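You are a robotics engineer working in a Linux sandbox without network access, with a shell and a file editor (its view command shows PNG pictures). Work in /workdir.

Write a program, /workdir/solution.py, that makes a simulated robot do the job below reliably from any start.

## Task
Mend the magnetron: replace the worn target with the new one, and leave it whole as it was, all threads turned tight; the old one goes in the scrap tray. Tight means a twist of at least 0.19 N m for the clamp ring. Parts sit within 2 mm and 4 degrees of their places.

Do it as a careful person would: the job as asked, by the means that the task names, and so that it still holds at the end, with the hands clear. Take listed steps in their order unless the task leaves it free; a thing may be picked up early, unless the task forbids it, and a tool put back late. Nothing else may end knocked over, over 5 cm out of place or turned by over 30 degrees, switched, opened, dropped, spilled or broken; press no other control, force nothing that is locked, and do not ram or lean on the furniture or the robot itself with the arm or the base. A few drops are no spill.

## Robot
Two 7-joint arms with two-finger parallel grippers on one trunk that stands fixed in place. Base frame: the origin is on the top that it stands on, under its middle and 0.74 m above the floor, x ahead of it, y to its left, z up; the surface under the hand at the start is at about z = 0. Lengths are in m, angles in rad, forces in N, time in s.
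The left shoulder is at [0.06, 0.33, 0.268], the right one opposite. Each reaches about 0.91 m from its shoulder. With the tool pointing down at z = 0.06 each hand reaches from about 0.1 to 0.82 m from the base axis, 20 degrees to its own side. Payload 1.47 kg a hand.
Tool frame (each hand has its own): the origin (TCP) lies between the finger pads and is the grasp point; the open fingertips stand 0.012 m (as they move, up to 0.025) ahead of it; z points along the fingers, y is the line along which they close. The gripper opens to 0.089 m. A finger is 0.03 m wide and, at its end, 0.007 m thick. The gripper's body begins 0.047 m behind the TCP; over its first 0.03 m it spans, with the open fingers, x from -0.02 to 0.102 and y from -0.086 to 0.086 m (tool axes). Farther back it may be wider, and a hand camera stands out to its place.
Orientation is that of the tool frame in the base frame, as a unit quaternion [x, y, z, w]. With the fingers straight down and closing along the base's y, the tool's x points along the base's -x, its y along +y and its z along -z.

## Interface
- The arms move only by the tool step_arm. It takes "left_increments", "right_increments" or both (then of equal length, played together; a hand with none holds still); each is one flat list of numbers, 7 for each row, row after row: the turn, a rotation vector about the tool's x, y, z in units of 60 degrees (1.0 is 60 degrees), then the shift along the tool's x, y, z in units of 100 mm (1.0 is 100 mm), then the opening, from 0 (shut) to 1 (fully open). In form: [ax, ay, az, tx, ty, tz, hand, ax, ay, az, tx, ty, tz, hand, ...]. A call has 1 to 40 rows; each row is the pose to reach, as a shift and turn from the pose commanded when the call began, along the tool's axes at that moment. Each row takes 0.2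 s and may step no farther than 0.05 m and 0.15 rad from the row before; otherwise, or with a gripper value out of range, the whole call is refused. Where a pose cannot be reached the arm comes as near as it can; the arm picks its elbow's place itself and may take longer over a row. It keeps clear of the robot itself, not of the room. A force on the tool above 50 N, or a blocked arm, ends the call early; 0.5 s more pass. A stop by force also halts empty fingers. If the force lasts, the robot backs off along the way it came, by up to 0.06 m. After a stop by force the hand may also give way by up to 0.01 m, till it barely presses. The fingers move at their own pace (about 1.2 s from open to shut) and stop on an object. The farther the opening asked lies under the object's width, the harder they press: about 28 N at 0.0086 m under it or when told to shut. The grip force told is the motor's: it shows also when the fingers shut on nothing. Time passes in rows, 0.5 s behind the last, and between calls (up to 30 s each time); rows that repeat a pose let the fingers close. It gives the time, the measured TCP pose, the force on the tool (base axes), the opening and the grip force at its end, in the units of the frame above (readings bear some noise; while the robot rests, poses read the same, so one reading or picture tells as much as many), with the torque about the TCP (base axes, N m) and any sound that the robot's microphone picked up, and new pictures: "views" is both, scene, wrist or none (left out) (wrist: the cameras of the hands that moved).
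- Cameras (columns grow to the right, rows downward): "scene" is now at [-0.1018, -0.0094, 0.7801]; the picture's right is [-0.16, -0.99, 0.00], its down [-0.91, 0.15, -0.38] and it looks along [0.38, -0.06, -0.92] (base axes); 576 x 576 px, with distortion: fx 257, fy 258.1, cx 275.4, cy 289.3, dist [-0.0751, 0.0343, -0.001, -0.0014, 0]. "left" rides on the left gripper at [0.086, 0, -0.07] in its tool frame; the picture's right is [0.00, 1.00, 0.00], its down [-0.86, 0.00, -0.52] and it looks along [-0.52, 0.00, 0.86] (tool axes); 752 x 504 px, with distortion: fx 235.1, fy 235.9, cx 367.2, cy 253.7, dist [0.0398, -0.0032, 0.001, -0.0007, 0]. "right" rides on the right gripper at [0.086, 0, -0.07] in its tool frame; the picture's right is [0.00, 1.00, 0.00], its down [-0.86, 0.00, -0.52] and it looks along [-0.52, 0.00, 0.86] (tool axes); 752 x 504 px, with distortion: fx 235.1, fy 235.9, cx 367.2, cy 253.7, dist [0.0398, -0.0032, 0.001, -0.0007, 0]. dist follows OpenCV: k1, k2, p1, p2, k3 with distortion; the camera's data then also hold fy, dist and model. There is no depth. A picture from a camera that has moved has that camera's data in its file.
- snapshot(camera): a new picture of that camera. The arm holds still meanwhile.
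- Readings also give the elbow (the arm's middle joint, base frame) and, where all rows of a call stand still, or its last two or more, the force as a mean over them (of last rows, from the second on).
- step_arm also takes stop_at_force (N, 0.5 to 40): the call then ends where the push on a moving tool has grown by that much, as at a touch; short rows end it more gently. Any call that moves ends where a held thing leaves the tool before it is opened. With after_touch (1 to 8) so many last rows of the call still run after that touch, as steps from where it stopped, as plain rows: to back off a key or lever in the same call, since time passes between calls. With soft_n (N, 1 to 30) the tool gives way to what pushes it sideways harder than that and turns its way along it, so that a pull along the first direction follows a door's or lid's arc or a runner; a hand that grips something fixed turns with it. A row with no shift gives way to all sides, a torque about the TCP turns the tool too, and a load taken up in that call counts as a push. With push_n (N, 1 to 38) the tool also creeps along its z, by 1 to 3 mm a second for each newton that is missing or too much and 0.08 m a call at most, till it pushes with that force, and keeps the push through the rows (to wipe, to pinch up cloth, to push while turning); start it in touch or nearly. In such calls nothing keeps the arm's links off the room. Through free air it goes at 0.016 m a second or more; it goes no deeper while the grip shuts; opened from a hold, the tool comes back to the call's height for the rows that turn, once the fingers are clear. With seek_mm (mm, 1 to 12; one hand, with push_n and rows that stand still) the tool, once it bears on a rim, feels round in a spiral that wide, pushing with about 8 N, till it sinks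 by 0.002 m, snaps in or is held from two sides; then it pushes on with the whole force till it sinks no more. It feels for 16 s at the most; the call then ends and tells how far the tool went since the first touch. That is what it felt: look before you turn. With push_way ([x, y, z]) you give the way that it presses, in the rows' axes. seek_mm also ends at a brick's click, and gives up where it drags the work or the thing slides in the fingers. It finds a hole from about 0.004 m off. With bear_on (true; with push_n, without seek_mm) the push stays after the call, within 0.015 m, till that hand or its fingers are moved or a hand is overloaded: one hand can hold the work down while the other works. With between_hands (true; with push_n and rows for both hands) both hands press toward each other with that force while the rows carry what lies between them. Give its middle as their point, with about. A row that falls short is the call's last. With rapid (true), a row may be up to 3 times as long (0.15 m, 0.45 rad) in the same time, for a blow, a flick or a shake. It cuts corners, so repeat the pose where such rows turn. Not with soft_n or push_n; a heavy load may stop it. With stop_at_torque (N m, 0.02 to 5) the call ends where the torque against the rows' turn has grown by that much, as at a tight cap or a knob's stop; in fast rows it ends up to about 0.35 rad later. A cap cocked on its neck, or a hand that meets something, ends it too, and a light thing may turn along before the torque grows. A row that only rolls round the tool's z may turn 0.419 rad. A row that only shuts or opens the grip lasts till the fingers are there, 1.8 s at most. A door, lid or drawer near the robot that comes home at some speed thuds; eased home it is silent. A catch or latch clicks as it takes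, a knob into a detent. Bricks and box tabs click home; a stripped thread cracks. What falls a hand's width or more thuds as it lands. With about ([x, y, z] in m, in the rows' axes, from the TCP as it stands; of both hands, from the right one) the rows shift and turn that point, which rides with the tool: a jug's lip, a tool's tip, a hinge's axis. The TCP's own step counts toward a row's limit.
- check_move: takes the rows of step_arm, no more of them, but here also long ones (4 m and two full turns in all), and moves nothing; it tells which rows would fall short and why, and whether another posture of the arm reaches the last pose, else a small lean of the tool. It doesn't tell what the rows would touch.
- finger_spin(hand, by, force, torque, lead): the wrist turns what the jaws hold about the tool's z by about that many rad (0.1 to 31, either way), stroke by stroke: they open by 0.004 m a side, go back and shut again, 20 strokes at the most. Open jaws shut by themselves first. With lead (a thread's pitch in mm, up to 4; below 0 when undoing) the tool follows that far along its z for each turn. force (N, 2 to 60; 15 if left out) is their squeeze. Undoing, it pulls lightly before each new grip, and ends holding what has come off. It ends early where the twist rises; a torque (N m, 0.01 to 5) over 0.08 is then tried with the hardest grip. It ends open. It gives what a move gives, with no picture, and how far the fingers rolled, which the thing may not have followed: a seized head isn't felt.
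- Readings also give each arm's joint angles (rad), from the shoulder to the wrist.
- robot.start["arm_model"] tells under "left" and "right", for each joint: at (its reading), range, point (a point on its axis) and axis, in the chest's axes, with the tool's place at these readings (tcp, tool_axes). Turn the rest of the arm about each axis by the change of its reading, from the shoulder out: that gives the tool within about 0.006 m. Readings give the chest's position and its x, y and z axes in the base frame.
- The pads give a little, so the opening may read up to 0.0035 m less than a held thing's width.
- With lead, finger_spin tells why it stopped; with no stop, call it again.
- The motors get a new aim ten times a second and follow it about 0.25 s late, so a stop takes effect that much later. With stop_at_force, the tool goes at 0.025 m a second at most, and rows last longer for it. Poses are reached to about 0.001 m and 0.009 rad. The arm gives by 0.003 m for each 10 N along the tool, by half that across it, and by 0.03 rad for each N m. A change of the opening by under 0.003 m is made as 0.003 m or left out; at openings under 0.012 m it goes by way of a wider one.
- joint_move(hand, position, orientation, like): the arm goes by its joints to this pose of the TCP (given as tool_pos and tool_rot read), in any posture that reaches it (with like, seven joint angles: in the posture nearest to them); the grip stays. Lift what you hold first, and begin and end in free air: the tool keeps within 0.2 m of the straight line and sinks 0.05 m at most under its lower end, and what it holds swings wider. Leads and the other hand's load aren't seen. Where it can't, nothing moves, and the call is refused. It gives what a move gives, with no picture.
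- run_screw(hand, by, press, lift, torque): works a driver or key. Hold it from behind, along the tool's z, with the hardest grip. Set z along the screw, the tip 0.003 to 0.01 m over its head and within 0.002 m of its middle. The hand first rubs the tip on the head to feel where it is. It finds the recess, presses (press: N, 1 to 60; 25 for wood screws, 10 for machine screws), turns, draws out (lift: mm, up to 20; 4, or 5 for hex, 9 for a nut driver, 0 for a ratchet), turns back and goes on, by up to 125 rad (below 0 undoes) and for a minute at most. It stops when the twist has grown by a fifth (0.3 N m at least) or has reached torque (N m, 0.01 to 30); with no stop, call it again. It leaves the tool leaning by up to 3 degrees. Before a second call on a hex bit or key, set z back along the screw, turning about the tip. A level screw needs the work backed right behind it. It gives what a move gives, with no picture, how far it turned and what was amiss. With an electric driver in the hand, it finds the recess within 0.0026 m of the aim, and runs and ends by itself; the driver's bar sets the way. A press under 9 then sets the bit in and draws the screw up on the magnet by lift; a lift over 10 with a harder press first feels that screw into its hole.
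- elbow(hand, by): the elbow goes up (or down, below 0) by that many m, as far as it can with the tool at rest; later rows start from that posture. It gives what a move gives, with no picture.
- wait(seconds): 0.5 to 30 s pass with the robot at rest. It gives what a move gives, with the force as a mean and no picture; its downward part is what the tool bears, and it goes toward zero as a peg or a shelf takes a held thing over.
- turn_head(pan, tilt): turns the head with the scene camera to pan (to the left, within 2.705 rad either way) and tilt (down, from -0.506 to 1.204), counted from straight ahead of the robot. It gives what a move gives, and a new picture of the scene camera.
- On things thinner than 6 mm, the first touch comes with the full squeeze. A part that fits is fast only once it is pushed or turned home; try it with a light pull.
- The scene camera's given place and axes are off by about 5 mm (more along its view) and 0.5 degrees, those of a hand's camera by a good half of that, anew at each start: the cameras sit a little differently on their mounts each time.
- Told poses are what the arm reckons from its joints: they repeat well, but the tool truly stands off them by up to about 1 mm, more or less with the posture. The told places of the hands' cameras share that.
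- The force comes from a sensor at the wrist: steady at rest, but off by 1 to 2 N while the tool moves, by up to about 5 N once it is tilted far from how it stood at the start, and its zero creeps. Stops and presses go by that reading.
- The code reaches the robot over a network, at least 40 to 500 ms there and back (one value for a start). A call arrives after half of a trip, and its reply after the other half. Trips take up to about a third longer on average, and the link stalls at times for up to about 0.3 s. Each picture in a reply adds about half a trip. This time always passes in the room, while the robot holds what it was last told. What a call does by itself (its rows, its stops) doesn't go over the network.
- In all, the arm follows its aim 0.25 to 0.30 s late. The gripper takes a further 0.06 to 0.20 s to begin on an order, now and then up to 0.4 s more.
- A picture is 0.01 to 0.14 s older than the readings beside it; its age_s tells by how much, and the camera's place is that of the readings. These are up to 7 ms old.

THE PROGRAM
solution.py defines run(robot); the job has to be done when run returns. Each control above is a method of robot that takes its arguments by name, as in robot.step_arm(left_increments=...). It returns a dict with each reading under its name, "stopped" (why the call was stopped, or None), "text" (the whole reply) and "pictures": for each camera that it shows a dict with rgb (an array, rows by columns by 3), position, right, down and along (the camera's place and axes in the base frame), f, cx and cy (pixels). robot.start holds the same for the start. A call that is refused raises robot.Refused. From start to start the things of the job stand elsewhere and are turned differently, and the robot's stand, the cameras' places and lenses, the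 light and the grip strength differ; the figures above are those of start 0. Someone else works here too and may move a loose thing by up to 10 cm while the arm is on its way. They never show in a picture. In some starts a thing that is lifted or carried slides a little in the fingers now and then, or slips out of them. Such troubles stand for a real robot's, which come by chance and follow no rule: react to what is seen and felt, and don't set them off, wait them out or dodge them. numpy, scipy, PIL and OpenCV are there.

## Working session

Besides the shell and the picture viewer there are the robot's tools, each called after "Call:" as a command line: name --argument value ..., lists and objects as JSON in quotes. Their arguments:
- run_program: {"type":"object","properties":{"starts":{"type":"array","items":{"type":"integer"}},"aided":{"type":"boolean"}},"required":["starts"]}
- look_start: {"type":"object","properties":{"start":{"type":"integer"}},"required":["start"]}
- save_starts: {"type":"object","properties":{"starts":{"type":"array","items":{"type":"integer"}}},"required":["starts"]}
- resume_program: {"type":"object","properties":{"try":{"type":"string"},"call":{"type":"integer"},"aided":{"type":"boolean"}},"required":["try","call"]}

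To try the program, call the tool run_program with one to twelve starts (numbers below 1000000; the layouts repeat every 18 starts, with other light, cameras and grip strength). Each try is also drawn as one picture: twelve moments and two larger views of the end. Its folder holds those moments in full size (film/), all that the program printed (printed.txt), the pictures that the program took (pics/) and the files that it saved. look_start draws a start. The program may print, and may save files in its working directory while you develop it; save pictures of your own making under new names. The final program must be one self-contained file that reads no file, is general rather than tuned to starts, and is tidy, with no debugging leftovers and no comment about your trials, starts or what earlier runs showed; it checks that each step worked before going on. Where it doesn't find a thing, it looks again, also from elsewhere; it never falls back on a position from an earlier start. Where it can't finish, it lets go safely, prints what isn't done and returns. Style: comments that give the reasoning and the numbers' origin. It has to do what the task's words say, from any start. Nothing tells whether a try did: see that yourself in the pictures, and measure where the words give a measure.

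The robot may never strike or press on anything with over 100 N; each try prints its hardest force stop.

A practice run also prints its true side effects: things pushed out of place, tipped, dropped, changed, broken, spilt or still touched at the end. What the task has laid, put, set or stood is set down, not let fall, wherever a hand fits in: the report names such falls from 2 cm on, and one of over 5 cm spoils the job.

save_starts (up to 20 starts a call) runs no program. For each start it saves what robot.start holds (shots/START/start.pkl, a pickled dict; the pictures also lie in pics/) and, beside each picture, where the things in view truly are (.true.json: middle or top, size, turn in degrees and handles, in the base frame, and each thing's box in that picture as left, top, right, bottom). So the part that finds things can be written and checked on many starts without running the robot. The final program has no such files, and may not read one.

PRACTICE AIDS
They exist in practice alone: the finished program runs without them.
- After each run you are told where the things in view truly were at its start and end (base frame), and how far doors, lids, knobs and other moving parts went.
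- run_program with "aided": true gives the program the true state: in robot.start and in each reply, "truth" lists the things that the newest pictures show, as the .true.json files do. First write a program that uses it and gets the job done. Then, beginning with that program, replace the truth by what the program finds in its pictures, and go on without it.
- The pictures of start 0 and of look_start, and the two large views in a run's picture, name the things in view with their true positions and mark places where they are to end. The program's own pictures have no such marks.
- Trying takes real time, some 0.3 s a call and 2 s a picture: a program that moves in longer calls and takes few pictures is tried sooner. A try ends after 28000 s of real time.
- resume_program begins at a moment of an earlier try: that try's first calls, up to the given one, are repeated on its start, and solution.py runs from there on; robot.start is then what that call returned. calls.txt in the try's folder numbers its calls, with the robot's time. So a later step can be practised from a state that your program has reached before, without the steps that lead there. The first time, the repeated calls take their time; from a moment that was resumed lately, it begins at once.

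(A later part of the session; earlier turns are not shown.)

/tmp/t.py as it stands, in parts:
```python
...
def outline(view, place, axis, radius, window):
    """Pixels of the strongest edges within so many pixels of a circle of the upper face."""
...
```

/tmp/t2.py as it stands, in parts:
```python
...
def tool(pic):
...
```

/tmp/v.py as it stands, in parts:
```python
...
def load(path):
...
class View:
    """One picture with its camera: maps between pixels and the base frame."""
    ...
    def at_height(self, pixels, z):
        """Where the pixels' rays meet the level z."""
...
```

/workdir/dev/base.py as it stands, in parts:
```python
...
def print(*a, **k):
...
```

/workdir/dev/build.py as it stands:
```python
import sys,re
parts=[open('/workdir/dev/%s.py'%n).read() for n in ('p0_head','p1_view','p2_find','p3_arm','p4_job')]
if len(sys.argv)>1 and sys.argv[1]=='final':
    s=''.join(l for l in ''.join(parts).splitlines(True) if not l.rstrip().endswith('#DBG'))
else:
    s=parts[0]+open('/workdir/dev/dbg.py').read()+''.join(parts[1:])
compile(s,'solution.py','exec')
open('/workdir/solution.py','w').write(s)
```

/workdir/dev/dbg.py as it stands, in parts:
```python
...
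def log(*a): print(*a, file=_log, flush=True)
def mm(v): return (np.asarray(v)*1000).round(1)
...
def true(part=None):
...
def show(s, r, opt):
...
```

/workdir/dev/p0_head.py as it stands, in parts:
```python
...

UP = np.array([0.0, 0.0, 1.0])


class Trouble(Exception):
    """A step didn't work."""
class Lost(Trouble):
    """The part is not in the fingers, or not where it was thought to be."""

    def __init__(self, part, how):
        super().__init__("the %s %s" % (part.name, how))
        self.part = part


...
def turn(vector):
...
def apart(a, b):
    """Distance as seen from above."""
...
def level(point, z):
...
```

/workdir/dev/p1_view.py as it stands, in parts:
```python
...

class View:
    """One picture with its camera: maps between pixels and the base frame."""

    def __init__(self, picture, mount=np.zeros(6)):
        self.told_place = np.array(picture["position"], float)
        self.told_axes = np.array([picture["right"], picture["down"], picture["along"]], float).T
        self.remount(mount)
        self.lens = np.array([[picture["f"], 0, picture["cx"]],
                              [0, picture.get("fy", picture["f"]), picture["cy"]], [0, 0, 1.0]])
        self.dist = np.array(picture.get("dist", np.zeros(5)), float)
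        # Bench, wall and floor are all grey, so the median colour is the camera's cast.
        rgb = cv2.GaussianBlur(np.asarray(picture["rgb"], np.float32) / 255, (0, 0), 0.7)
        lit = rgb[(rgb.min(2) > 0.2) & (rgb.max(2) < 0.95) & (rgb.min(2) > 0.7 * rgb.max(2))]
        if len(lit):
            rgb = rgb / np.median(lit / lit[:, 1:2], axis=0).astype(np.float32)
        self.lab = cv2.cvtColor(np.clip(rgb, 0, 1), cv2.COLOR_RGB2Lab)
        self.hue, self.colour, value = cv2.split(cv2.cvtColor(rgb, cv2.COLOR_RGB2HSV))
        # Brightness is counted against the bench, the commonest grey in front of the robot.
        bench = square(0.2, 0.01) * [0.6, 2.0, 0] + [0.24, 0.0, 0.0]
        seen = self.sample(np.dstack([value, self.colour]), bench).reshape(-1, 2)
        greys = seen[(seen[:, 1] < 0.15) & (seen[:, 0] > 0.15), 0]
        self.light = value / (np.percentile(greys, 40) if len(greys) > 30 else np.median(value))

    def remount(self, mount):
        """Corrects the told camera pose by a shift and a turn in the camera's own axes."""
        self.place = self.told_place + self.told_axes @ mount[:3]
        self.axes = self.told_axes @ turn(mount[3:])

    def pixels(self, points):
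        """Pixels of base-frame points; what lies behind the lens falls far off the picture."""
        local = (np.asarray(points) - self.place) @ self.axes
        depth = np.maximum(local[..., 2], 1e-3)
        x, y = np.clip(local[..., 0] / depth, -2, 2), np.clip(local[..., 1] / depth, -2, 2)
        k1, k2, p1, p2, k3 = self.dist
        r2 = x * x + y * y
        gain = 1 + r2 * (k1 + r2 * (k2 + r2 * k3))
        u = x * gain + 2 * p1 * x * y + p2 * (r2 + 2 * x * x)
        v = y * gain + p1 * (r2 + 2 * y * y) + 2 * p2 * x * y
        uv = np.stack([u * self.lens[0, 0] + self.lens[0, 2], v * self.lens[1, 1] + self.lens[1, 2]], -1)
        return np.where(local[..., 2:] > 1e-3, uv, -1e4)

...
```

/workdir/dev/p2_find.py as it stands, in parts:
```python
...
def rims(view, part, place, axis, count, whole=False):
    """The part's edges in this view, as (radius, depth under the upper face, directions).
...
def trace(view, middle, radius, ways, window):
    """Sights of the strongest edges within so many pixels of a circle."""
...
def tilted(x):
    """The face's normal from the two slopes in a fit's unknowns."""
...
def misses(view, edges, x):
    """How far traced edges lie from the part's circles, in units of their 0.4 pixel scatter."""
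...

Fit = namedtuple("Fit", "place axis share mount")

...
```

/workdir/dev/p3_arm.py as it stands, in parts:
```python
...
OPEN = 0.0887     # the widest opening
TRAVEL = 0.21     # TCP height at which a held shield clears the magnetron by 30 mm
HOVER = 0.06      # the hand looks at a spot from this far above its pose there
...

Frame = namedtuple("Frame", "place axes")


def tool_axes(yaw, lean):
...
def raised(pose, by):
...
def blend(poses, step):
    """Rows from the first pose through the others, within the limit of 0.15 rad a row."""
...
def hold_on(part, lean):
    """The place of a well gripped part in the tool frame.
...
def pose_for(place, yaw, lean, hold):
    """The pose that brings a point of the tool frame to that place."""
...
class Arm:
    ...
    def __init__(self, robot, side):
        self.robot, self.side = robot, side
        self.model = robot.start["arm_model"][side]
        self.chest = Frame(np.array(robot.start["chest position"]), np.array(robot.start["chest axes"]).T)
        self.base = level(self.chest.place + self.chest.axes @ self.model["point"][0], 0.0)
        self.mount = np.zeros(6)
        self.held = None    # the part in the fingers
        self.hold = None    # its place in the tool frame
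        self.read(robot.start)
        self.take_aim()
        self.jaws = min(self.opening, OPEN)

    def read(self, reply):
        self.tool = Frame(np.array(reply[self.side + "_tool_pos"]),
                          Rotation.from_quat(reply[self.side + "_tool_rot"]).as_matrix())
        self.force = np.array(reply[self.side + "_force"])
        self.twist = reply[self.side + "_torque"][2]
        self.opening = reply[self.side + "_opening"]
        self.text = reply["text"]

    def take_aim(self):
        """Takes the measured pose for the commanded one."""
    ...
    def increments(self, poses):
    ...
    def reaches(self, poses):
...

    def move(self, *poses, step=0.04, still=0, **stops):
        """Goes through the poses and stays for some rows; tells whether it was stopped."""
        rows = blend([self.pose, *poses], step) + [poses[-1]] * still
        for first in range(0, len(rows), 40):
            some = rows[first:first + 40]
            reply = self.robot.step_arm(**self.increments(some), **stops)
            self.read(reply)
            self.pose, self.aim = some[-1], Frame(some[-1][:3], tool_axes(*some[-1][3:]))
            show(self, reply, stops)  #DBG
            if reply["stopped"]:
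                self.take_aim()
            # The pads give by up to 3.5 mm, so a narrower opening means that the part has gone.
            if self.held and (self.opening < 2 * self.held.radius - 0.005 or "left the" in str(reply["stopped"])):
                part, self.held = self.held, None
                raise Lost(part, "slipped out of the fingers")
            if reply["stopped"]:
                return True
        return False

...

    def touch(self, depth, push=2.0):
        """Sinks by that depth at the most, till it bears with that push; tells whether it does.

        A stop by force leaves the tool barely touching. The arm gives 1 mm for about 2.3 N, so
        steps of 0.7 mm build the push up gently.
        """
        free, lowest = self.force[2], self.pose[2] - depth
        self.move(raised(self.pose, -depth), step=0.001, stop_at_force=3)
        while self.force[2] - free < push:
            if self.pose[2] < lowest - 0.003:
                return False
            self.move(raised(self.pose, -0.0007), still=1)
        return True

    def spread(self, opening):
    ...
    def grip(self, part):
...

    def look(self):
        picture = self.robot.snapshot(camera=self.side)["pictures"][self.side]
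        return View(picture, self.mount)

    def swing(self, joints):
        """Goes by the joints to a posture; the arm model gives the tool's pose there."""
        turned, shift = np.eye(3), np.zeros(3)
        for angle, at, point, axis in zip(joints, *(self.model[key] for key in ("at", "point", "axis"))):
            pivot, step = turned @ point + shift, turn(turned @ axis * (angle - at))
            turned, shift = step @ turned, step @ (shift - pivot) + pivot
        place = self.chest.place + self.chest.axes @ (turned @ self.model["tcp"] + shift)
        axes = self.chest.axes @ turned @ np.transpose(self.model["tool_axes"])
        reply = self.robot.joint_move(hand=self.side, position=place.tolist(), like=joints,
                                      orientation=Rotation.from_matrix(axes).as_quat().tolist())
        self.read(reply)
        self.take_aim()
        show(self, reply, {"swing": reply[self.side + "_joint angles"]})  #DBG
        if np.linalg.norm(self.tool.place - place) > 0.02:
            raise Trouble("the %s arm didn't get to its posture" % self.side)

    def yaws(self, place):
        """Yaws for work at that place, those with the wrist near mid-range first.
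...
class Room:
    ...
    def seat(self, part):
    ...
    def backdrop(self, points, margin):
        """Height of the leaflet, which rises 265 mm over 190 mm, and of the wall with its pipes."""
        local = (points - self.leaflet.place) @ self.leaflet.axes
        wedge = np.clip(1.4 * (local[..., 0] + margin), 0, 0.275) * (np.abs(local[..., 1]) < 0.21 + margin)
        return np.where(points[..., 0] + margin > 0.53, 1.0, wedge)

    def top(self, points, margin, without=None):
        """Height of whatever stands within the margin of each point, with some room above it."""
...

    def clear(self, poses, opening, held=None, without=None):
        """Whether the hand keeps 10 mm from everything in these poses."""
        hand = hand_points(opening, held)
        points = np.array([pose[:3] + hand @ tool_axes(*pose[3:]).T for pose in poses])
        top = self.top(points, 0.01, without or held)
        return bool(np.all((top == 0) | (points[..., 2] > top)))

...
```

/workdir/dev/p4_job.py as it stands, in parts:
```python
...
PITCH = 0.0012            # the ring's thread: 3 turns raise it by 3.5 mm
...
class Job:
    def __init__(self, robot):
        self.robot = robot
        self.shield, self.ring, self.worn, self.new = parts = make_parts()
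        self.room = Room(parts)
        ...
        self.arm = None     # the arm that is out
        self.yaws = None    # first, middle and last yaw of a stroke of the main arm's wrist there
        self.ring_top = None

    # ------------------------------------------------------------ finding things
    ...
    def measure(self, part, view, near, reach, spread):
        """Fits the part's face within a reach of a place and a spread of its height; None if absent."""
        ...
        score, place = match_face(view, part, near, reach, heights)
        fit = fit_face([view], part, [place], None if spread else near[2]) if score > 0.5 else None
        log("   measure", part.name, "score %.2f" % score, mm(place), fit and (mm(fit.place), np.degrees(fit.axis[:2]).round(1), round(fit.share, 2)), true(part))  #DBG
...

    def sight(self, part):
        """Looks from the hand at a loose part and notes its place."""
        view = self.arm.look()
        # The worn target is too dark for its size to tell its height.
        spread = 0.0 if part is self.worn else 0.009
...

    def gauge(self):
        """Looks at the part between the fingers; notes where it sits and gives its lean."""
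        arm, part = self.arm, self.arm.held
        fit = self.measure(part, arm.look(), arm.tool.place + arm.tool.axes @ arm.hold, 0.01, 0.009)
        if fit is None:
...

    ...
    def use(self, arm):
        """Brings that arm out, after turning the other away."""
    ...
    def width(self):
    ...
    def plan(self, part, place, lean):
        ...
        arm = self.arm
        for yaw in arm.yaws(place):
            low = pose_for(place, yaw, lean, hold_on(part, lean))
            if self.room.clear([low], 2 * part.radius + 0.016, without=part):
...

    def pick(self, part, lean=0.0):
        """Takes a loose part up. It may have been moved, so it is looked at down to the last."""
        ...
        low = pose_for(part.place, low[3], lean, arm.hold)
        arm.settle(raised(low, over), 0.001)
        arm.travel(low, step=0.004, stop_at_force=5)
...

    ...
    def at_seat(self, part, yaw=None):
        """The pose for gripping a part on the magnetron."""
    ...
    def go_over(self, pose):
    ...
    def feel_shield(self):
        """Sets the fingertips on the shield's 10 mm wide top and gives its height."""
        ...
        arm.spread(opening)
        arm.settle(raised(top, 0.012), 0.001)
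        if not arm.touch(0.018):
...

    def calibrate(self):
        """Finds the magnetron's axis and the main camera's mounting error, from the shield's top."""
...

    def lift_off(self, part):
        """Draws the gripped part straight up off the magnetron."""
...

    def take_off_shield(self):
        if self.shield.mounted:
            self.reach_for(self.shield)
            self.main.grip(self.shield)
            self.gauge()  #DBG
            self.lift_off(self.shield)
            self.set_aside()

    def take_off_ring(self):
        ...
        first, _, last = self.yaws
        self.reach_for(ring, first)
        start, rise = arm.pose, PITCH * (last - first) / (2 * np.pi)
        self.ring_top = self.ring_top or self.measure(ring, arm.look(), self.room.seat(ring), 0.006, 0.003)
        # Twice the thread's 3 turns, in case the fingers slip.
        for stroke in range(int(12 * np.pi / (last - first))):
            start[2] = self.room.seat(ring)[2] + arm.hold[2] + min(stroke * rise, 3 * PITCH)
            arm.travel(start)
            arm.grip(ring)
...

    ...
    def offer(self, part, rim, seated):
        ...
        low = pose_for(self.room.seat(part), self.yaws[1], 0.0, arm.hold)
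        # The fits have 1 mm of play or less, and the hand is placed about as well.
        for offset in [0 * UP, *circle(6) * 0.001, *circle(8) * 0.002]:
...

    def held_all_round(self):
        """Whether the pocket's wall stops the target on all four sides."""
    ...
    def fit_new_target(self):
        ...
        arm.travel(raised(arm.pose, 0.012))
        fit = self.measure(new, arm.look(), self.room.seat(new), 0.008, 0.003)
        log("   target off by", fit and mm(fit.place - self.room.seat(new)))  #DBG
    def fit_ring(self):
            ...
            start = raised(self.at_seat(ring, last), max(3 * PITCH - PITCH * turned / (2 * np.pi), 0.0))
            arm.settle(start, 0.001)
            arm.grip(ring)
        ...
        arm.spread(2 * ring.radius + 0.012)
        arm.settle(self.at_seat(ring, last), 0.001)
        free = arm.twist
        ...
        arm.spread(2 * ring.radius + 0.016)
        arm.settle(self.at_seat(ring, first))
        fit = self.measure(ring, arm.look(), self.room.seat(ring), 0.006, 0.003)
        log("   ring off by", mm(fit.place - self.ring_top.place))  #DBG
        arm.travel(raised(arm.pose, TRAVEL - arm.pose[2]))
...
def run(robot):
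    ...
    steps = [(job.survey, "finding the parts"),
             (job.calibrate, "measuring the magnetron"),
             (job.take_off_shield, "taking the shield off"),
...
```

```bash
cd /workdir && cat > /tmp/t3.py <<'EOF'
exec(open('/tmp/v.py').read())
for s in range(8):
    st=pickle.load(open('shots/%d/start.pkl'%s,'rb'))
    for side in ('left','right'):
        pic=st['pictures'][side]; p=np.array(st[side+'_tool_pos']); R=Rotation.from_quat(st[side+'_tool_rot']).as_matrix()
        A=np.array([pic['right'],pic['down'],pic['along']]).T
        print(s,side,((np.array(pic['position'])-p)@R*1000).round(1),np.degrees(Rotation.from_matrix(R.T@A).as_euler('zyx')).round(2))
EOF
python3 /tmp/t3.py; sed -n 15,45p runs/012_start0/calls.txt | cut -c1-200
```

```text
0 left [ 88.   -1.6 -69.3] [ 90.   -31.15  -0.07]
0 right [ 85.8   0.9 -69.1] [ 89.96 -31.16  -0.06]
1 left [ 88.1  -0.6 -69.1] [ 89.99 -31.18   0.04]
1 right [ 85.7   0.6 -69.3] [ 90.04 -31.15   0.05]
2 left [ 86.    1.9 -69.4] [ 90.01 -31.12   0.15]
2 right [ 85.7  -0.6 -69.4] [ 90.09 -31.1    0.16]
3 left [ 86.8  -2.1 -69.2] [ 90.05 -30.98  -0.01]
3 right [ 86.5   1.2 -69.5] [ 90.09 -31.02   0.04]
4 left [ 83.8  -0.4 -69.2] [ 89.99 -31.19   0.09]
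4 right [ 87.2  -0.3 -69.5] [ 89.94 -31.1    0.08]
5 left [ 85.3   1.5 -69.1] [ 89.98 -31.15  -0.  ]
5 right [ 86.3  -1.  -69.5] [ 89.98 -31.19  -0.05]
6 left [ 88.6  -0.3 -69.5] [ 89.99 -31.13   0.02]
6 right [ 85.7   0.8 -69.7] [ 90.02 -31.11   0.05]
7 left [ 87.3  -1.9 -69.4] [ 89.97 -31.14  -0.04]
7 right [ 86.7   0.8 -68.9] [ 90.01 -31.16  -0.05]
15 33.9 s step_arm
16 34.3 s snapshot
17 34.9 s check_move
18 35.3 s check_move
19 35.6 s check_move
20 35.9 s check_move
21 36.2 s check_move
22 36.5 s check_move
23 36.9 s check_move
24 37.2 s check_move
25 38.4 s step_arm
26 38.8 s snapshot
27 41.9 s step_arm
28 42.2 s snapshot
29 46.8 s step_arm
30 47.1 s snapshot
31 50.2 s step_arm
32 50.6 s snapshot
33 52.1 s step_arm
34 54.2 s step_arm
35 55.2 s step_arm
36 56.4 s step_arm
37 57.4 s step_arm
38 58.5 s step_arm
39 62.5 s step_arm
40 63.9 s step_arm
41 65.2 s step_arm
42 66.3 s step_arm
43 68.1 s step_arm
44 69.3 s step_arm
45 72.2 s step_arm
```

```bash
cd /workdir && sed -n 476,545p runs/012_start0/log.txt | cut -c1-250; python3 dev/mont.py /tmp/m1.png 2 1 runs/012_start0/pics/431_left.png runs/012_start0/pics/443_left.png runs/012_start0/pics/223_left.png runs/012_start0/pics/192_left.png
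```

```text
      #392 t=694.8 l [357.8 -30.4 102.2] e [-0.1 -0.5  0.1] yaw -90 tilt [-0.1 -0.2] F [-0.2  0.2 -0.7] Tz 0.0 op 0.0884 0.0 
      #393 t=696.4 l [357.8 -29.9 101.9] e [-0.1  0.  -0.2] yaw -90 tilt [-0.1 -0.2] F [-0.1  0.1 -0.4] Tz 0.0 op 0.0783 0.1 
      #394 snapshot {'camera': 'left'}
   measure shield score 0.93 [357.9 -29.2  47. ] (array([357.7, -28.6,  47.9]), array([-0.6,  0.6]), np.float64(0.84)) TRUE@394 shield [0.359, -0.029, 0.025] yaw -91.0 tilt 0
      #395 t=698.9 l [357.8 -30.4  80.6] e [ 0.1 -0.3  0.5] yaw -90 tilt [-0.1 -0.2] F [ 0.1  0.2 -0.7] Tz 0.0 op 0.0783 0.1 {'stop_at_force': 6}
      #396 snapshot {'camera': 'left'}
   measure shield score 0.93 [357.7 -30.1  50. ] (array([358.1, -28.4,  48.4]), array([-0.2, -0. ]), np.float64(0.76)) TRUE@396 shield [0.359, -0.029, 0.025] yaw -91.0 tilt 0
      #397 t=700.6 l [358.9 -30.1  79.6] e [ 0.8 -0.4 -0.5] yaw -90 tilt [-0.2 -0.3] F [ 0.3  0.2 -0.6] Tz 0.0 op 0.0783 0.0 
      #398 t=701.8 l [357.7 -29.5  80.2] e [-0.4  0.2  0.1] yaw -90 tilt [-0.2  0.2] F [ 0.   0.2 -0.6] Tz 0.0 op 0.0783 0.0 
      #399 t=704.7 l [357.3 -29.5  42.7] e [-0.8  0.2  0.6] yaw -90 tilt [-0.2  0.2] F [ 0.   0.2 -0.6] Tz 0.0 op 0.0783 0.0 {'stop_at_force': 5}
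      #400 t=706.9 l [358.1 -29.8  43.4] e [-0.  -0.1  1.3] yaw -90 tilt [-0.   0.2] F [-1.   0.8  2.9] Tz -0.02 op 0.058 27.9 
      #401 t=708.5 l [358.2 -29.  102.7] e [0.1 0.7 0.6] yaw -90 tilt [-0.1  0.2] F [ 0.   0.2 -2.5] Tz -0.01 op 0.058 27.7 
      #402 t=711.1 l [ 148.3 -101.2  210.1] e [-0.9 -1.1  0.1] yaw -45 tilt [0.1 0.2] F [ 0.   0.2 -2.7] Tz -0.01 op 0.058 27.4 
      #403 t=712.2 l [ 149.  -101.6  189. ] e [-0.2 -1.5  0.4] yaw -45 tilt [0.1 0.2] F [-0.1  0.2 -2.6] Tz 0.0 op 0.058 28.1 
      #404 snapshot {'camera': 'left'}
   measure shield score 0.76 [ 143.8 -100.   193.9] (array([ 144.9, -100.7,  194.9]), array([0.2, 0.3]), np.float64(0.65)) TRUE@404 shield [0.147, -0.101, 0.171] yaw -46.0 tilt 0
   hold [-3.5  2.2 -5.9] nominal [ 0.   0.  -7.9]
   lean -0.07500200451335279
      #405 t=713.9 l [ 152.8 -102.3  176.8] e [-0.5 -1.2  0.2] yaw -45 tilt [0.1 0.2] F [-0.1  0.2 -2.8] Tz 0.01 op 0.058 28.0 
      #406 t=714.9 l [ 153.6 -101.1  176.6] e [ 0.3 -0.  -0. ] yaw -45 tilt [0.1 0.2] F [-0.5  0.2 -2.7] Tz 0.0 op 0.058 27.7 
      #407 t=723.8 l [ 153.2 -100.5  137.1] e [-0.1  0.6  0.5] yaw -45 tilt [0.1 0.2] F [-0.4  0.  -2.3] Tz 0.01 op 0.058 27.6 {'stop_at_force': 3}
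      #408 t=725.1 l [ 153.2 -100.6  136.9] e [-0.1  0.5 13.3] yaw -45 tilt [0.1 0.2] F [-0.3 -0.1 -3. ] Tz 0.0 op 0.058 27.3 {'stop_at_force': 3} stopped in row 3 (left hand): the force on the tool changed by as much as was asked; the commanded pose
      #409 t=726.4 l [ 153.  -100.6  136. ] e [-0.2  0.  -0.2] yaw -45 tilt [-0.3 -0. ] F [-1.6  1.1 -1.7] Tz 0.0 op 0.058 27.8 
      #410 t=727.6 l [ 153.  -100.6  136. ] e [-0.2  0.   0.5] yaw -45 tilt [-0.3 -0. ] F [-2.3  1.4 -1.9] Tz 0.01 op 0.058 27.3 
      #411 t=728.9 l [ 153.  -100.6  135.9] e [-0.2  0.   1.1] yaw -45 tilt [-0.3 -0. ] F [-0.8  0.6 -1.2] Tz 0.0 op 0.058 27.4 
      #412 t=730.1 l [ 152.9 -100.4  134.1] e [-0.3  0.2  0. ] yaw -45 tilt [-0.1 -0.1] F [-0.8  0.2 -2.2] Tz 0.0 op 0.058 27.7 
      #413 t=731.4 l [ 153.2 -100.5  133.2] e [ 0.   0.1 -0.2] yaw -45 tilt [-0.3 -0. ] F [-2.   0.8 -2.6] Tz 0.03 op 0.058 27.5 
      #414 t=732.6 l [ 153.2 -100.4  133. ] e [0.  0.2 0.3] yaw -45 tilt [-0.3 -0. ] F [-1.2  0.8 -2. ] Tz 0.0 op 0.058 28.0 
      #415 t=733.9 l [ 153.  -100.7  131.4] e [-0.2 -0.1 -0.6] yaw -45 tilt [-0.3  0.1] F [-2.4  2.1 -2.1] Tz -0.01 op 0.058 28.1 
      #416 t=735.1 l [ 153.1 -100.5  130.9] e [-0.1  0.1 -0.4] yaw -45 tilt [-0.3 -0. ] F [-2.4  1.1 -1.6] Tz 0.02 op 0.058 27.7 
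      #417 t=736.4 l [ 153.1 -100.5  130.9] e [-0.1  0.1  0.3] yaw -45 tilt [-0.3 -0. ] F [-2.3  0.9 -1.7] Tz 0.02 op 0.058 27.7 
      #418 t=737.6 l [ 153.  -100.4  129.7] e [-0.2  0.2 -0.2] yaw -45 tilt [-0.3 -0. ] F [-2.4  0.8 -1.6] Tz 0.01 op 0.058 27.3 
      #419 t=738.9 l [ 153.  -100.4  129.7] e [-0.2  0.2  0.5] yaw -45 tilt [-0.3 -0. ] F [-2.5  1.  -1.4] Tz 0.01 op 0.058 27.7 
      #420 t=740.1 l [ 152.9 -100.6  129.5] e [-0.3  0.   1. ] yaw -45 tilt [-0.3  0.1] F [-3.3  4.4  2.5] Tz -0.04 op 0.058 27.5 
   offered [0. 0. 0.] at [-0.4  0.5  1.9] TRUE@420 shield [0.151, -0.101, 0.112] yaw -46.0 tilt 2
      #421 t=742.2 l [ 153.  -100.5  129.7] e [-0.2  0.1  1.2] yaw -45 tilt [-0.3  0.1] F [ 0.1  0.2 -0.7] Tz 0.01 op 0.0745 0.1 
      #422 t=743.8 l [ 153.5 -100.7  173.5] e [ 0.3 -0.1  0. ] yaw -45 tilt [-0.2  0.1] F [ 0.   0.  -0.6] Tz 0.0 op 0.0745 0.1 
      #423 t=744.8 l [ 149.9 -100.1  182.9] e [ 0.7  0.  -0.2] yaw -45 tilt [-0.4 -0.3] F [-0.1  0.  -0.8] Tz 0.0 op 0.0745 0.1 
      #424 t=746.9 l [ 150.  -100.2  182.7] e [ 0.8 -0.1 -0.4] yaw -45 tilt [-0.4 -0.3] F [ 0.1  0.  -0.7] Tz 0.0 op 0.0415 0.1 
      #425 t=747.9 l [ 149.4 -100.   170.6] e [0.2 0.1 0.5] yaw -45 tilt [-0.3 -0.2] F [ 0.1  0.  -0.6] Tz 0.0 op 0.0415 0.0 
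      #426 t=751.5 l [ 149.7 -100.5  159.7] e [ 0.5 -0.4  7.6] yaw -45 tilt [-0.2 -0.3] F [-0.1  0.   0.5] Tz 0.0 op 0.0415 0.3 {'stop_at_force': 3} stopped in row 14 (left hand): the force on the tool changed by as much as was asked; the commanded p
      #427 t=752.7 l [ 149.7 -100.7  159.5] e [ 0.  -0.2  0.5] yaw -45 tilt [0.2 0.2] F [0.  0.2 1.8] Tz 0.0 op 0.0415 0.1 
   shield proud by 1.4
      #428 t=753.9 l [ 149.7 -100.9  159.4] e [ 0.  -0.4  1.4] yaw -45 tilt [0.2 0.2] F [-0.3  0.7  4.3] Tz 0.0 op 0.0415 0.5 
      #429 t=755.1 l [ 149.7 -101.   159.4] e [ 0.  -0.5  2.4] yaw -45 tilt [0.2 0.2] F [-0.3  0.8  4.3] Tz 0.0 op 0.0415 0.2 
      #430 t=756.5 l [ 149.6 -101.2  159.6] e [-0.1 -0.7  3.6] yaw -45 tilt [0.1 0.3] F [-0.8  2.3  6.8] Tz 0.0 op 0.042 0.7 
      #431 t=758.5 l [ 149.3 -101.7  159.2] e [-0.4 -1.2  4.2] yaw -45 tilt [ 0.  -0.3] F [-1.1  1.4  8.9] Tz 0.0 op 0.0412 2.8 
      #432 t=760.3 l [ 149.1 -101.9  159.7] e [-0.6 -1.4  5.7] yaw -45 tilt [-0.1  0.1] F [-1.6  1.6 10.3] Tz -0.01 op 0.0377 1.6 
      #433 t=761.6 l [ 149.2 -101.9  159.6] e [-0.5 -1.4  6.6] yaw -45 tilt [-0.1  0. ] F [-2.7  2.4 13.8] Tz 0.0 op 0.038 1.6 
      #434 t=762.8 l [ 149.  -102.   159.5] e [-0.7 -1.5  7.5] yaw -45 tilt [0.  0.1] F [-1.7  2.9 15.8] Tz 0.0 op 0.038 2.3 
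      #435 t=764.1 l [ 149.3 -102.2  159.2] e [-0.4 -1.7  8.2] yaw -45 tilt [-0.   0.3] F [-2.8  3.8 17.8] Tz 0.0 op 0.0383 3.6 
      #436 t=765.3 l [ 149.3 -102.3  159.2] e [-0.4 -1.8  9.2] yaw -45 tilt [-0.   0.3] F [-1.9  4.2 18.1] Tz -0.02 op 0.0383 3.3 
      #437 t=766.6 l [ 148.5 -102.3  158.5] e [-1.2 -1.8  9.5] yaw -45 tilt [0.2 0.3] F [-3.5  6.  19.6] Tz 0.01 op 0.0389 3.7  heard: snap
      #438 t=768.1 l [ 149.5 -100.9  166.4] e [ -0.2  -0.4 -12.6] yaw -45 tilt [0.  0.1] F [ 0.2  0.  -0.6] Tz 0.0 op 0.0412 0.0  stopped in row 4 (left hand): the held thing left the tool; the commanded pose is now the measured one
      #439 t=769.1 l [ 149.  -100.   182.7] e [-0.2  0.1 -0.4] yaw -45 tilt [0.  0.1] F [ 0.   0.1 -0.7] Tz -0.01 op 0.0412 0.0 
      #440 t=770.3 l [ 149.  -100.2  182.7] e [-0.2 -0.1 -0.4] yaw -45 tilt [0.  0.1] F [ 0.   0.  -0.7] Tz -0.01 op 0.0412 0.1 
      #441 t=771.4 l [ 149.5 -100.7  170.1] e [ 0.3 -0.6 -0. ] yaw -45 tilt [0.  0.1] F [ 0.  -0.1 -0.5] Tz -0.01 op 0.0412 0.1 
      #442 t=775.1 l [ 149.4 -100.3  158.4] e [ 0.2 -0.2  6.3] yaw -45 tilt [0.  0.1] F [-0.1  0.4 -0.1] Tz -0.01 op 0.0412 0.0 {'stop_at_force': 3} stopped in row 14 (left hand): the force on the tool changed by as much as was asked; the commanded p
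      #443 t=776.4 l [ 149.1 -100.6  158.3] e [-0.3 -0.3  0.6] yaw -45 tilt [0.  0.1] F [1.6 0.  1.7] Tz 0.02 op 0.0412 0.1 
   shield proud by 0.2
      #444 t=777.6 l [149.5 -99.5 197.6] e [ 0.1  0.8 -0.1] yaw -45 tilt [0.  0.1] F [ 0.   0.1 -0.8] Tz 0.0 op 0.0412 0.1 
      #445 t=781.2 l [361.  331.3 418.4] e [ 1.2  1.3 -1.6] yaw -0 tilt [-0.1 -0.3] F [ 0.1  0.1 -0.7] Tz 0.0 op 0.0412 0.1 
```

View /tmp/m1.png

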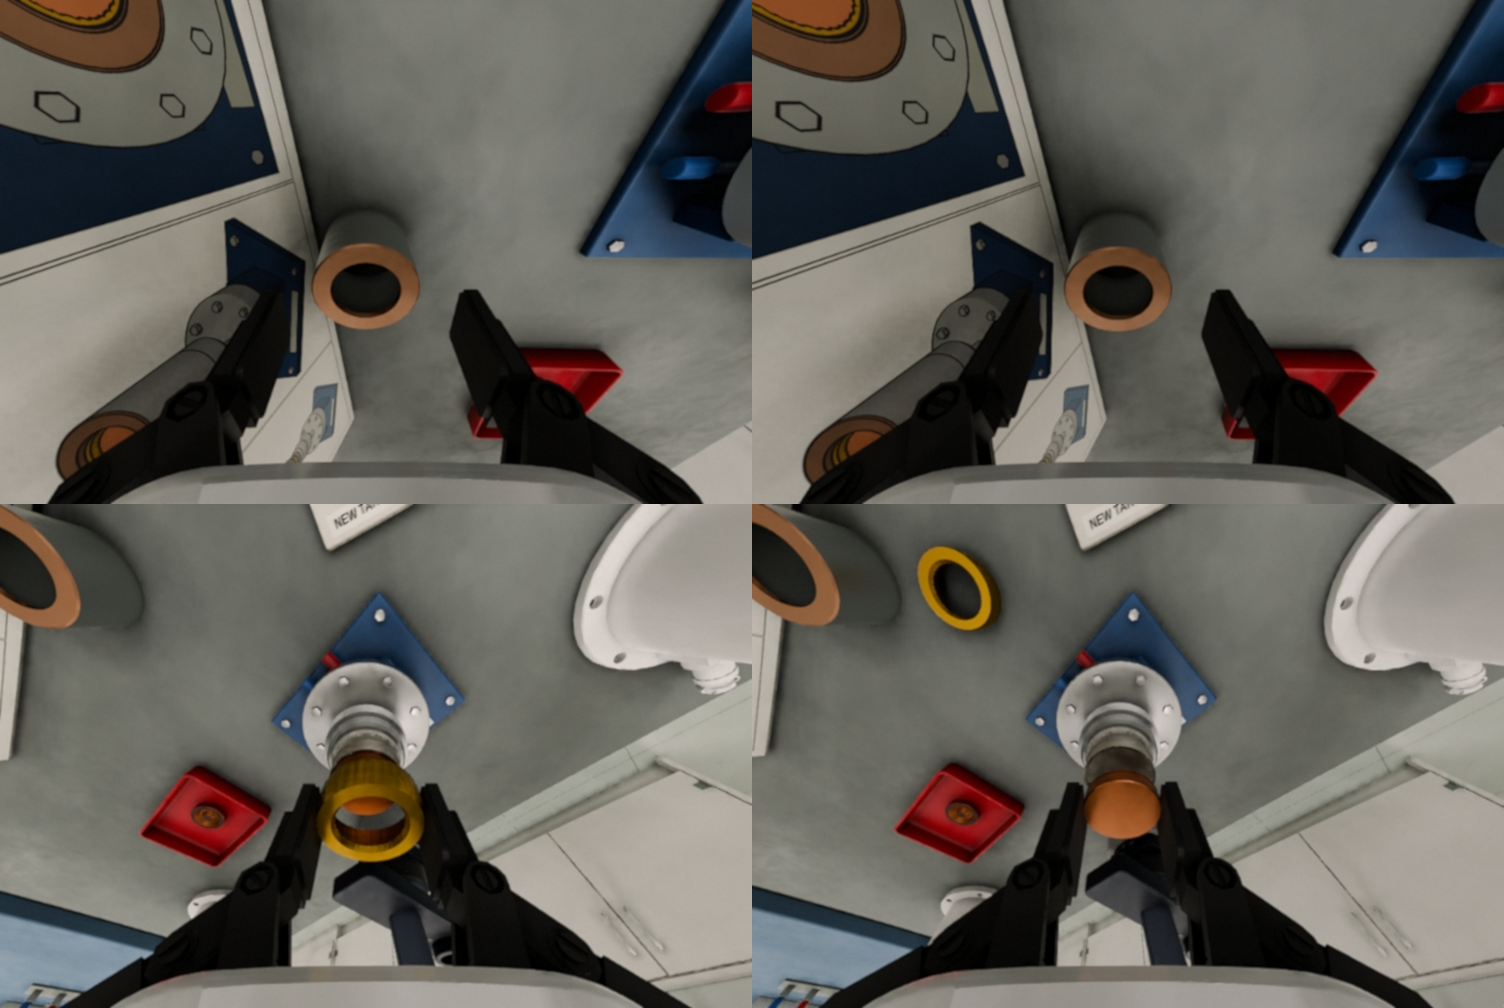

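```bash
cd /workdir && python3 dev/mont.py /tmp/m1.png 2 1.6 runs/012_start0/pics/014_scene.png:130,110,400,330 runs/012_start0/pics/010_right.png:250,0,752,300; cat runs/012_start0/pics/014_scene.json; cat runs/012_start0/pics/010_right.json
```

```text
{"position": [-0.1027, 0.0, 0.7789], "right": [0.0, -1.0, 0.0], "down": [-0.9316, 0.0, -0.3636], "along": [0.3636, 0.0, -0.9316], "f": 257.0, "cx": 275.4, "cy": 289.3, "fy": 258.1, "dist": [-0.0751, 0.0343, -0.001, -0.0014, 0], "model": "radial", "age_s": 0.026}{"position": [0.4534, -0.3289, 0.5076], "right": [0.0038, -1.0, -0.0001], "down": [-0.8555, -0.0033, 0.5176], "along": [-0.5176, -0.0018, -0.8555], "f": 235.1, "cx": 367.2, "cy": 253.7, "fy": 235.9, "dist": [0.0398, -0.0032, 0.001, -0.0007, 0], "model": "radial", "age_s": 0.042}
```

View /tmp/m1.png

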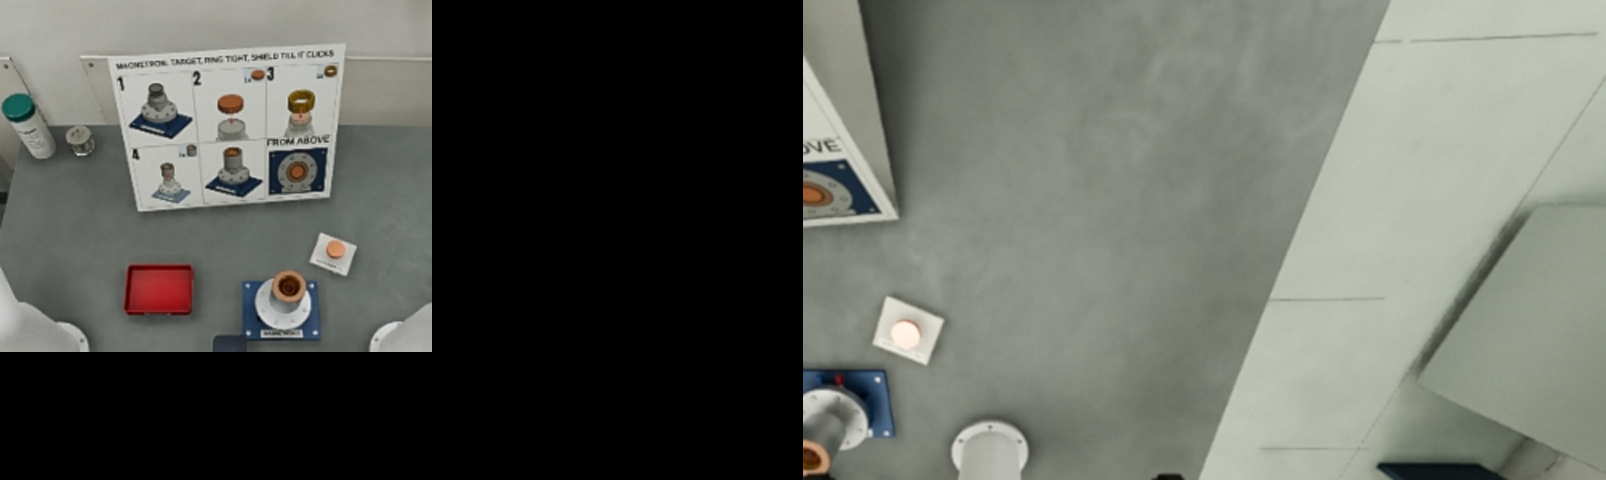

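```bash
cd /workdir && cat > /tmp/t4.py <<'EOF'
exec(open('/tmp/v.py').read())
v=View(load('runs/012_start0/pics/014_scene.png'))
px=lambda x,y:[130+x/1.6,110+y/1.6]
print(v.at_height([px(137,211),px(330,198)],0.0), v.at_height([px(107,57),px(345,44)],0.265))
EOF
python3 /tmp/t4.py
```

```text
[[ 0.3799  0.2106  0.    ]
 [ 0.4139 -0.2181  0.    ]] [[ 0.5317  0.2215  0.265 ]
 [ 0.5653 -0.2029  0.265 ]]
```

```bash
cd /workdir && python3 - <<'EOF'
import re
def sub(f,a,b,n=1):
    s=open(f).read(); assert a in s,(f,a); open(f,'w').write(s.replace(a,b) if n==0 else s.replace(a,b,n))
def block(f,start,end,new):
    s=open(f).read(); a=s.index(start); b=s.index(end,a); open(f,'w').write(s[:a]+new+s[b:])
v,p2,p3,p4='dev/p1_view.py','dev/p2_find.py','dev/p3_arm.py','dev/p4_job.py'
block(v,'    def __init__','        self.lens','''    def __init__(self, picture, camera=None):
        self.place, self.axes = camera or told_camera(picture)
''')
block(v,'    def remount','    def pixels','')
sub(v,'class View:','''def told_camera(picture):
    return Frame(np.array(picture["position"], float),
                 np.array([picture["right"], picture["down"], picture["along"]], float).T)


class View:''')
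sub('dev/p0_head.py','UP = np.array([0.0, 0.0, 1.0])\n','UP = np.array([0.0, 0.0, 1.0])\nFrame = namedtuple("Frame", "place axes")\n')
sub(p3,'Frame = namedtuple("Frame", "place axes")\n\n','')
block(p2,'Fit = namedtuple','XXXX' if False else 'Fit = namedtuple','')
s=open(p2).read(); s=s[:s.index('Fit = namedtuple')]+'''Fit = namedtuple("Fit", "place axis share")


def fit_face(view, part, start, height=None):
    """Fits the part to its outline. Its radius gives the distance, unless its height is known.

    The share tells how much of the outline lies on the fit.
    """
    def residuals(x):
        # Weak pulls towards the level first guess steady what the outline leaves open.
        known = [] if height is None else [(x[2] - height) / 1e-5]
        return np.r_[misses(view, edges, x), x[3:] / 0.1, (x[:3] - start) / 0.02, known]

    x = np.r_[start, 0.0, 0.0]
    for window in (4.0, 3.0, 2.5):
        circles = rims(view, part, x[:3], tilted(x), 72)
        edges = [(radius, depth, trace(view, x[:3] - depth * tilted(x), radius, ways, window))
                 for radius, depth, ways in circles]
        x = least_squares(residuals, x, loss="cauchy", x_scale=0.01).x
    share = np.sum(np.abs(misses(view, edges, x)) < 2) / sum(len(ways) for _, _, ways in circles)
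    return Fit(x[:3], tilted(x), share)


'''
open(p2,'w').write(s)
sub(p3,'READY = ','CAMERA = np.array([0.086, 0.0, -0.07])            # its place in the tool frame\nREADY = ')
block(p3,'        self.mount = np.zeros(6)','    def read','''        self.held = None    # the part in the fingers
        self.hold = None    # its place in the tool frame
        self.read(robot.start)
        self.take_aim()
        self.jaws = min(self.opening, OPEN)
        self.camera_axes = self.tool.axes.T @ told_camera(robot.start["pictures"][side]).axes
        self.bias = {}      # how far off the camera sees each part, in the tool frame

''')
block(p3,'    def move(','    def touch(','''    def command(self, pose):
        self.pose, self.aim = pose, Frame(pose[:3], tool_axes(*pose[3:]))

    def move(self, *poses, step=0.04, still=0, **options):
        """Goes through the poses and stays for some rows; tells whether it was stopped."""
        rows = blend([self.pose, *poses], step) + [poses[-1]] * still
        for first in range(0, len(rows), 40):
            some = rows[first:first + 40]
            reply = self.robot.step_arm(**self.increments(some), **options)
            self.read(reply)
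            stopped = reply["stopped"] or ""
            self.command(some[-1])
            show(self, reply, options)  #DBG
            if "row's line" in stopped:
                line = np.array(blend([rows[0], *some], 0.0002))
                self.command(line[np.argmin(np.linalg.norm(line[:, :3] - self.tool.place, axis=1))])
            elif stopped or "push_n" in options:
                self.take_aim()
            # The pads give by up to 3.5 mm, so a narrower opening means that the part has gone.
            if self.held and ("held thing" in stopped or self.opening < 2 * self.held.radius - 0.005):
                part, self.held = self.held, None
                raise Lost(part, "slipped out of the fingers")
            if "held thing" in stopped:
                # Fingertips that have pressed on something count as having held it.
                return self.move(poses[-1], step=step, **options)
            if stopped:
                return True
        return False

    def travel(self, *poses, **options):
        """A move through free air, which also shows how well the aim is known.

        The tool stops about 0.4 mm off at random, so small misses are believed only in part.
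        """
        stopped = self.move(*poses, **options)
        miss = self.tool.place - poses[-1][:3]
        if stopped or np.linalg.norm(miss) > 0.01:
            self.take_aim()
            raise Trouble("the %s arm didn't get to its place" % self.side)
        tilt = Rotation.from_matrix(self.tool.axes @ self.aim.axes.T).as_rotvec()
        self.aim = Frame(self.aim.place + miss * (0.3 if np.linalg.norm(miss) < 0.0015 else 0.8),
                         turn(0.3 * tilt) @ self.aim.axes)
        return np.linalg.norm(miss)

    def settle(self, pose):
        """Travels to the pose, and again while it misses that by over a millimetre."""
        for _ in range(3):
            if self.travel(pose) < 0.001:
                break

''')
block(p3,'    def look(','    def swing','''    def look(self, part=None):
        """A picture from the hand, placed by the tool's reading, as that is what the arm steers by."""
        reply = self.robot.snapshot(camera=self.side)
        self.read(reply)
        place = self.tool.place + self.tool.axes @ (CAMERA - self.bias.get(part, 0.0))
        return View(reply["pictures"][self.side], Frame(place, self.tool.axes @ self.camera_axes))

''')
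sub(p3,'''        self.take_aim()
        show(self, reply, {"swing"''','''        self.take_aim()
        self.aim = Frame(place, axes)
        show(self, reply, {"swing"''')
sub(p3,"which rises 265 mm over 190 mm","which rises 265 mm over 150 mm"); sub(p3,"np.clip(1.4 *","np.clip(1.75 *")
sub(p3,'''    def clear(self, poses, opening, held=None, without=None):
        """Whether the hand keeps 10 mm from everything in these poses."""''','''    def clear(self, poses, opening, held=None, without=None, margin=0.01):
        """Whether the hand keeps that margin from everything in these poses."""''')
sub(p3,"self.top(points, 0.01, without or held)","self.top(points, margin, without or held)")

sub(p4,"fit_face([view], part, [place], None if spread else near[2])","fit_face(view, part, place, None if spread else near[2])")
sub(p4,"        view = self.arm.look()\n","        view = self.arm.look(part)\n")
sub(p4,"self.measure(part, arm.look(), arm.tool.place + arm.tool.axes @ arm.hold","self.measure(part, arm.look(part), arm.tool.place + arm.tool.axes @ arm.hold")
block(p4,'        for yaw in arm.yaws(place):\n            low','    def pick','''        poses = [pose_for(place, yaw, lean, hold_on(part, lean)) for yaw in arm.yaws(place)]
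        room = [sum(self.room.clear([low], 2 * part.radius + 0.016, None, part, margin)
                    for margin in (0.008, 0.025)) for low in poses]
        for space, low in sorted(zip(room, poses), key=lambda option: -option[0]):
            way = space and self.room.way(arm.pose, raised(low, HOVER), self.width(), arm.held)
            if way and arm.reaches(way + [low]):
                return low
        return None

''')
sub(p4,"arm.settle(raised(low, over), 0.001)","arm.travel(raised(low, over))")
sub(p4,"arm.settle(raised(top, 0.012), 0.001)","arm.settle(raised(top, 0.012))")
block(p4,'    def calibrate','    def lift_off','''    def find_stroke(self):
        """Comes over the magnetron and finds how far the wrist can turn there."""
        self.use(self.main)
        arm, shield = self.main, self.shield
        for yaw in arm.yaws(shield.place):
            way = self.room.way(arm.pose, np.r_[shield.place[:2], TRAVEL, yaw, 0.0], OPEN, None)
            if way and arm.reaches(way + [self.at_seat(shield, yaw)]):
                break
        else:
            raise Trouble("the magnetron is out of reach")
        arm.travel(*way)
        # The stroke grows to either side in steps of 15 degrees, up to 120 in all.
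        ends = [yaw, yaw]
        for _ in range(8):
            for side, by in enumerate(np.radians([-15, 15])):
                wider = ends[side] + by
                if ends[1] - ends[0] < 2.0 and arm.reaches([self.at_seat(shield, wider + by / 3)]):
                    ends[side] = wider
        if ends[1] - ends[0] < 0.7:
            raise Trouble("the wrist has no room to turn at the magnetron")
        self.yaws = [ends[0], np.mean(ends), ends[1]]

    def find_axis(self):
        """Finds the magnetron's axis and height in the main arm's own readings."""
        self.find_stroke()
        arm, shield = self.main, self.shield
        first, middle, last = self.yaws
        # The camera's error turns with the hand, so looks from two sides part it from the place.
        rows, seen = [], []
        for yaw in (first, last):
            arm.travel(np.r_[self.room.cathode[:2], 0.18, yaw, 0.0], still=1)
            fit = self.measure(shield, arm.look(), self.room.seat(shield), 0.025, 0.0)
            if fit is None:
                raise Lost(shield, "is not where it seemed to be")
            rows.append(np.c_[np.eye(2), arm.tool.axes[:2, :2]])
            seen.append(fit.place[:2])
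        self.room.cathode = level(np.linalg.solve(np.vstack(rows), np.concatenate(seen)), 0.0)
        log("axis by sight", mm(self.room.cathode))  #DBG
        self.room.cathode[2] = self.feel_shield() - shield.seat
        # Fingers that shut on the shield draw the tool onto its axis, along their closing line.
        lines, offsets = [], []
        for yaw in self.yaws:
            self.reach_for(shield, yaw)
            arm.grip(shield)
            lines.append(arm.tool.axes[:2, 1])
            offsets.append(lines[-1] @ arm.tool.place[:2])
            arm.spread(OPEN)
        self.room.cathode[:2] = np.linalg.lstsq(lines, offsets, rcond=None)[0]
        log("axis by touch", mm(self.room.cathode), mm(np.array(lines) @ self.room.cathode[:2] - offsets), np.degrees(self.yaws))  #DBG

    def learn_bias(self, part):
        """Compares where the camera sees a mounted part with where it is known to be."""
        arm = self.main
        fit = self.measure(part, arm.look(), self.room.seat(part), 0.01, 0.009)
        if fit is None:
            raise Lost(part, "is not seen on the magnetron")
        log("bias", part.name, mm(arm.tool.axes.T @ (fit.place - self.room.seat(part))))  #DBG
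        return arm.tool.axes.T @ (fit.place - self.room.seat(part))

    def reach_for(self, part, yaw=None):
        """Puts the open fingers round a part on the magnetron."""
        arm, low = self.main, self.at_seat(part, yaw)
        over = raised(low, part.height - part.tips + 0.008)
        if self.arm is arm and apart(arm.pose, low) < 0.01:
            arm.travel(raised(arm.pose, max(over[2] - arm.pose[2], 0.0)))
        else:
            self.go_over(low)
        arm.jaws = 2 * part.radius + 0.016
        arm.travel(raised(over, 0.005), still=3)
        arm.travel(low, step=0.004, stop_at_force=5)
        arm.hold = hold_on(part, 0.0)

''')
sub(p4,'''            self.reach_for(self.shield)
            self.main.grip(self.shield)
''','''            self.reach_for(self.shield)
            self.main.bias[self.shield] = self.learn_bias(self.shield)
            self.main.grip(self.shield)
''')
sub(p4,'''        self.reach_for(ring, first)
        start, rise = arm.pose, PITCH * (last - first) / (2 * np.pi)
        self.ring_top = self.ring_top or self.measure(ring, arm.look(), self.room.seat(ring), 0.006, 0.003)
''','''        self.reach_for(ring)
        if ring not in arm.bias:
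            # The ring's edges are the sharpest, and the targets are held at about its place.
            arm.bias.update(dict.fromkeys((ring, self.worn, self.new), self.learn_bias(ring)))
        start, rise = self.at_seat(ring, first), PITCH * (last - first) / (2 * np.pi)
''')
sub(p4,"        self.ring_top = None\n","")
block(p4,'        # The fits have 1 mm','    def held_all_round','''        low[:2] += {"ring": [0.0015, -0.001], "new target": [-0.002, 0.001]}.get(part.name, 0)  #DBG
        arm.settle(raised(low, rim + 0.004))
        arm.touch(rim + 0.008)
        log("   offered at", mm(arm.tool.place - low[:3]), true(part))  #DBG
        arm.move(arm.pose, still=3, push_n=5, seek_mm=3)
        log("   sought", mm(arm.tool.place - low[:3]), arm.text)  #DBG
        gap = arm.tool.place[2] - low[2]
        self.gauge()  #DBG
        if not seated(gap):
            raise Trouble("the %s doesn't go onto its seat" % part.name)
        part.place, part.mounted = self.room.seat(part), True

''')
sub(p4,"self.measure(new, arm.look(),","self.measure(new, arm.look(new),")
sub(p4,"arm.settle(start, 0.001)","arm.travel(start)")
sub(p4,"arm.settle(self.at_seat(ring, last), 0.001)","arm.travel(self.at_seat(ring, last))")
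sub(p4,'''        arm.settle(self.at_seat(ring, first))
        fit = self.measure(ring, arm.look(), self.room.seat(ring), 0.006, 0.003)
        log("   ring off by", mm(fit.place - self.ring_top.place))  #DBG''','''        arm.travel(self.at_seat(ring))
        fit = self.measure(ring, arm.look(ring), self.room.seat(ring), 0.006, 0.003)
        log("   ring off by", mm(fit.place - self.room.seat(ring)))  #DBG''')
sub(p4,"(job.calibrate,","(job.find_axis,")
EOF
python3 dev/build.py && cat > dev/sum.sh <<'EOF'
#!/bin/bash
for d in "$@"; do echo "#### $d"; grep -v '^      ' $d/log.txt | grep -v '^   candidate\|^left_\|^right_\|^chest\|^head\|^clock' | sed 's/np.float64//g; s/array//g' | cut -c1-${W:-230}; done
EOF
chmod +x dev/sum.sh
```

```text
(no output)
```

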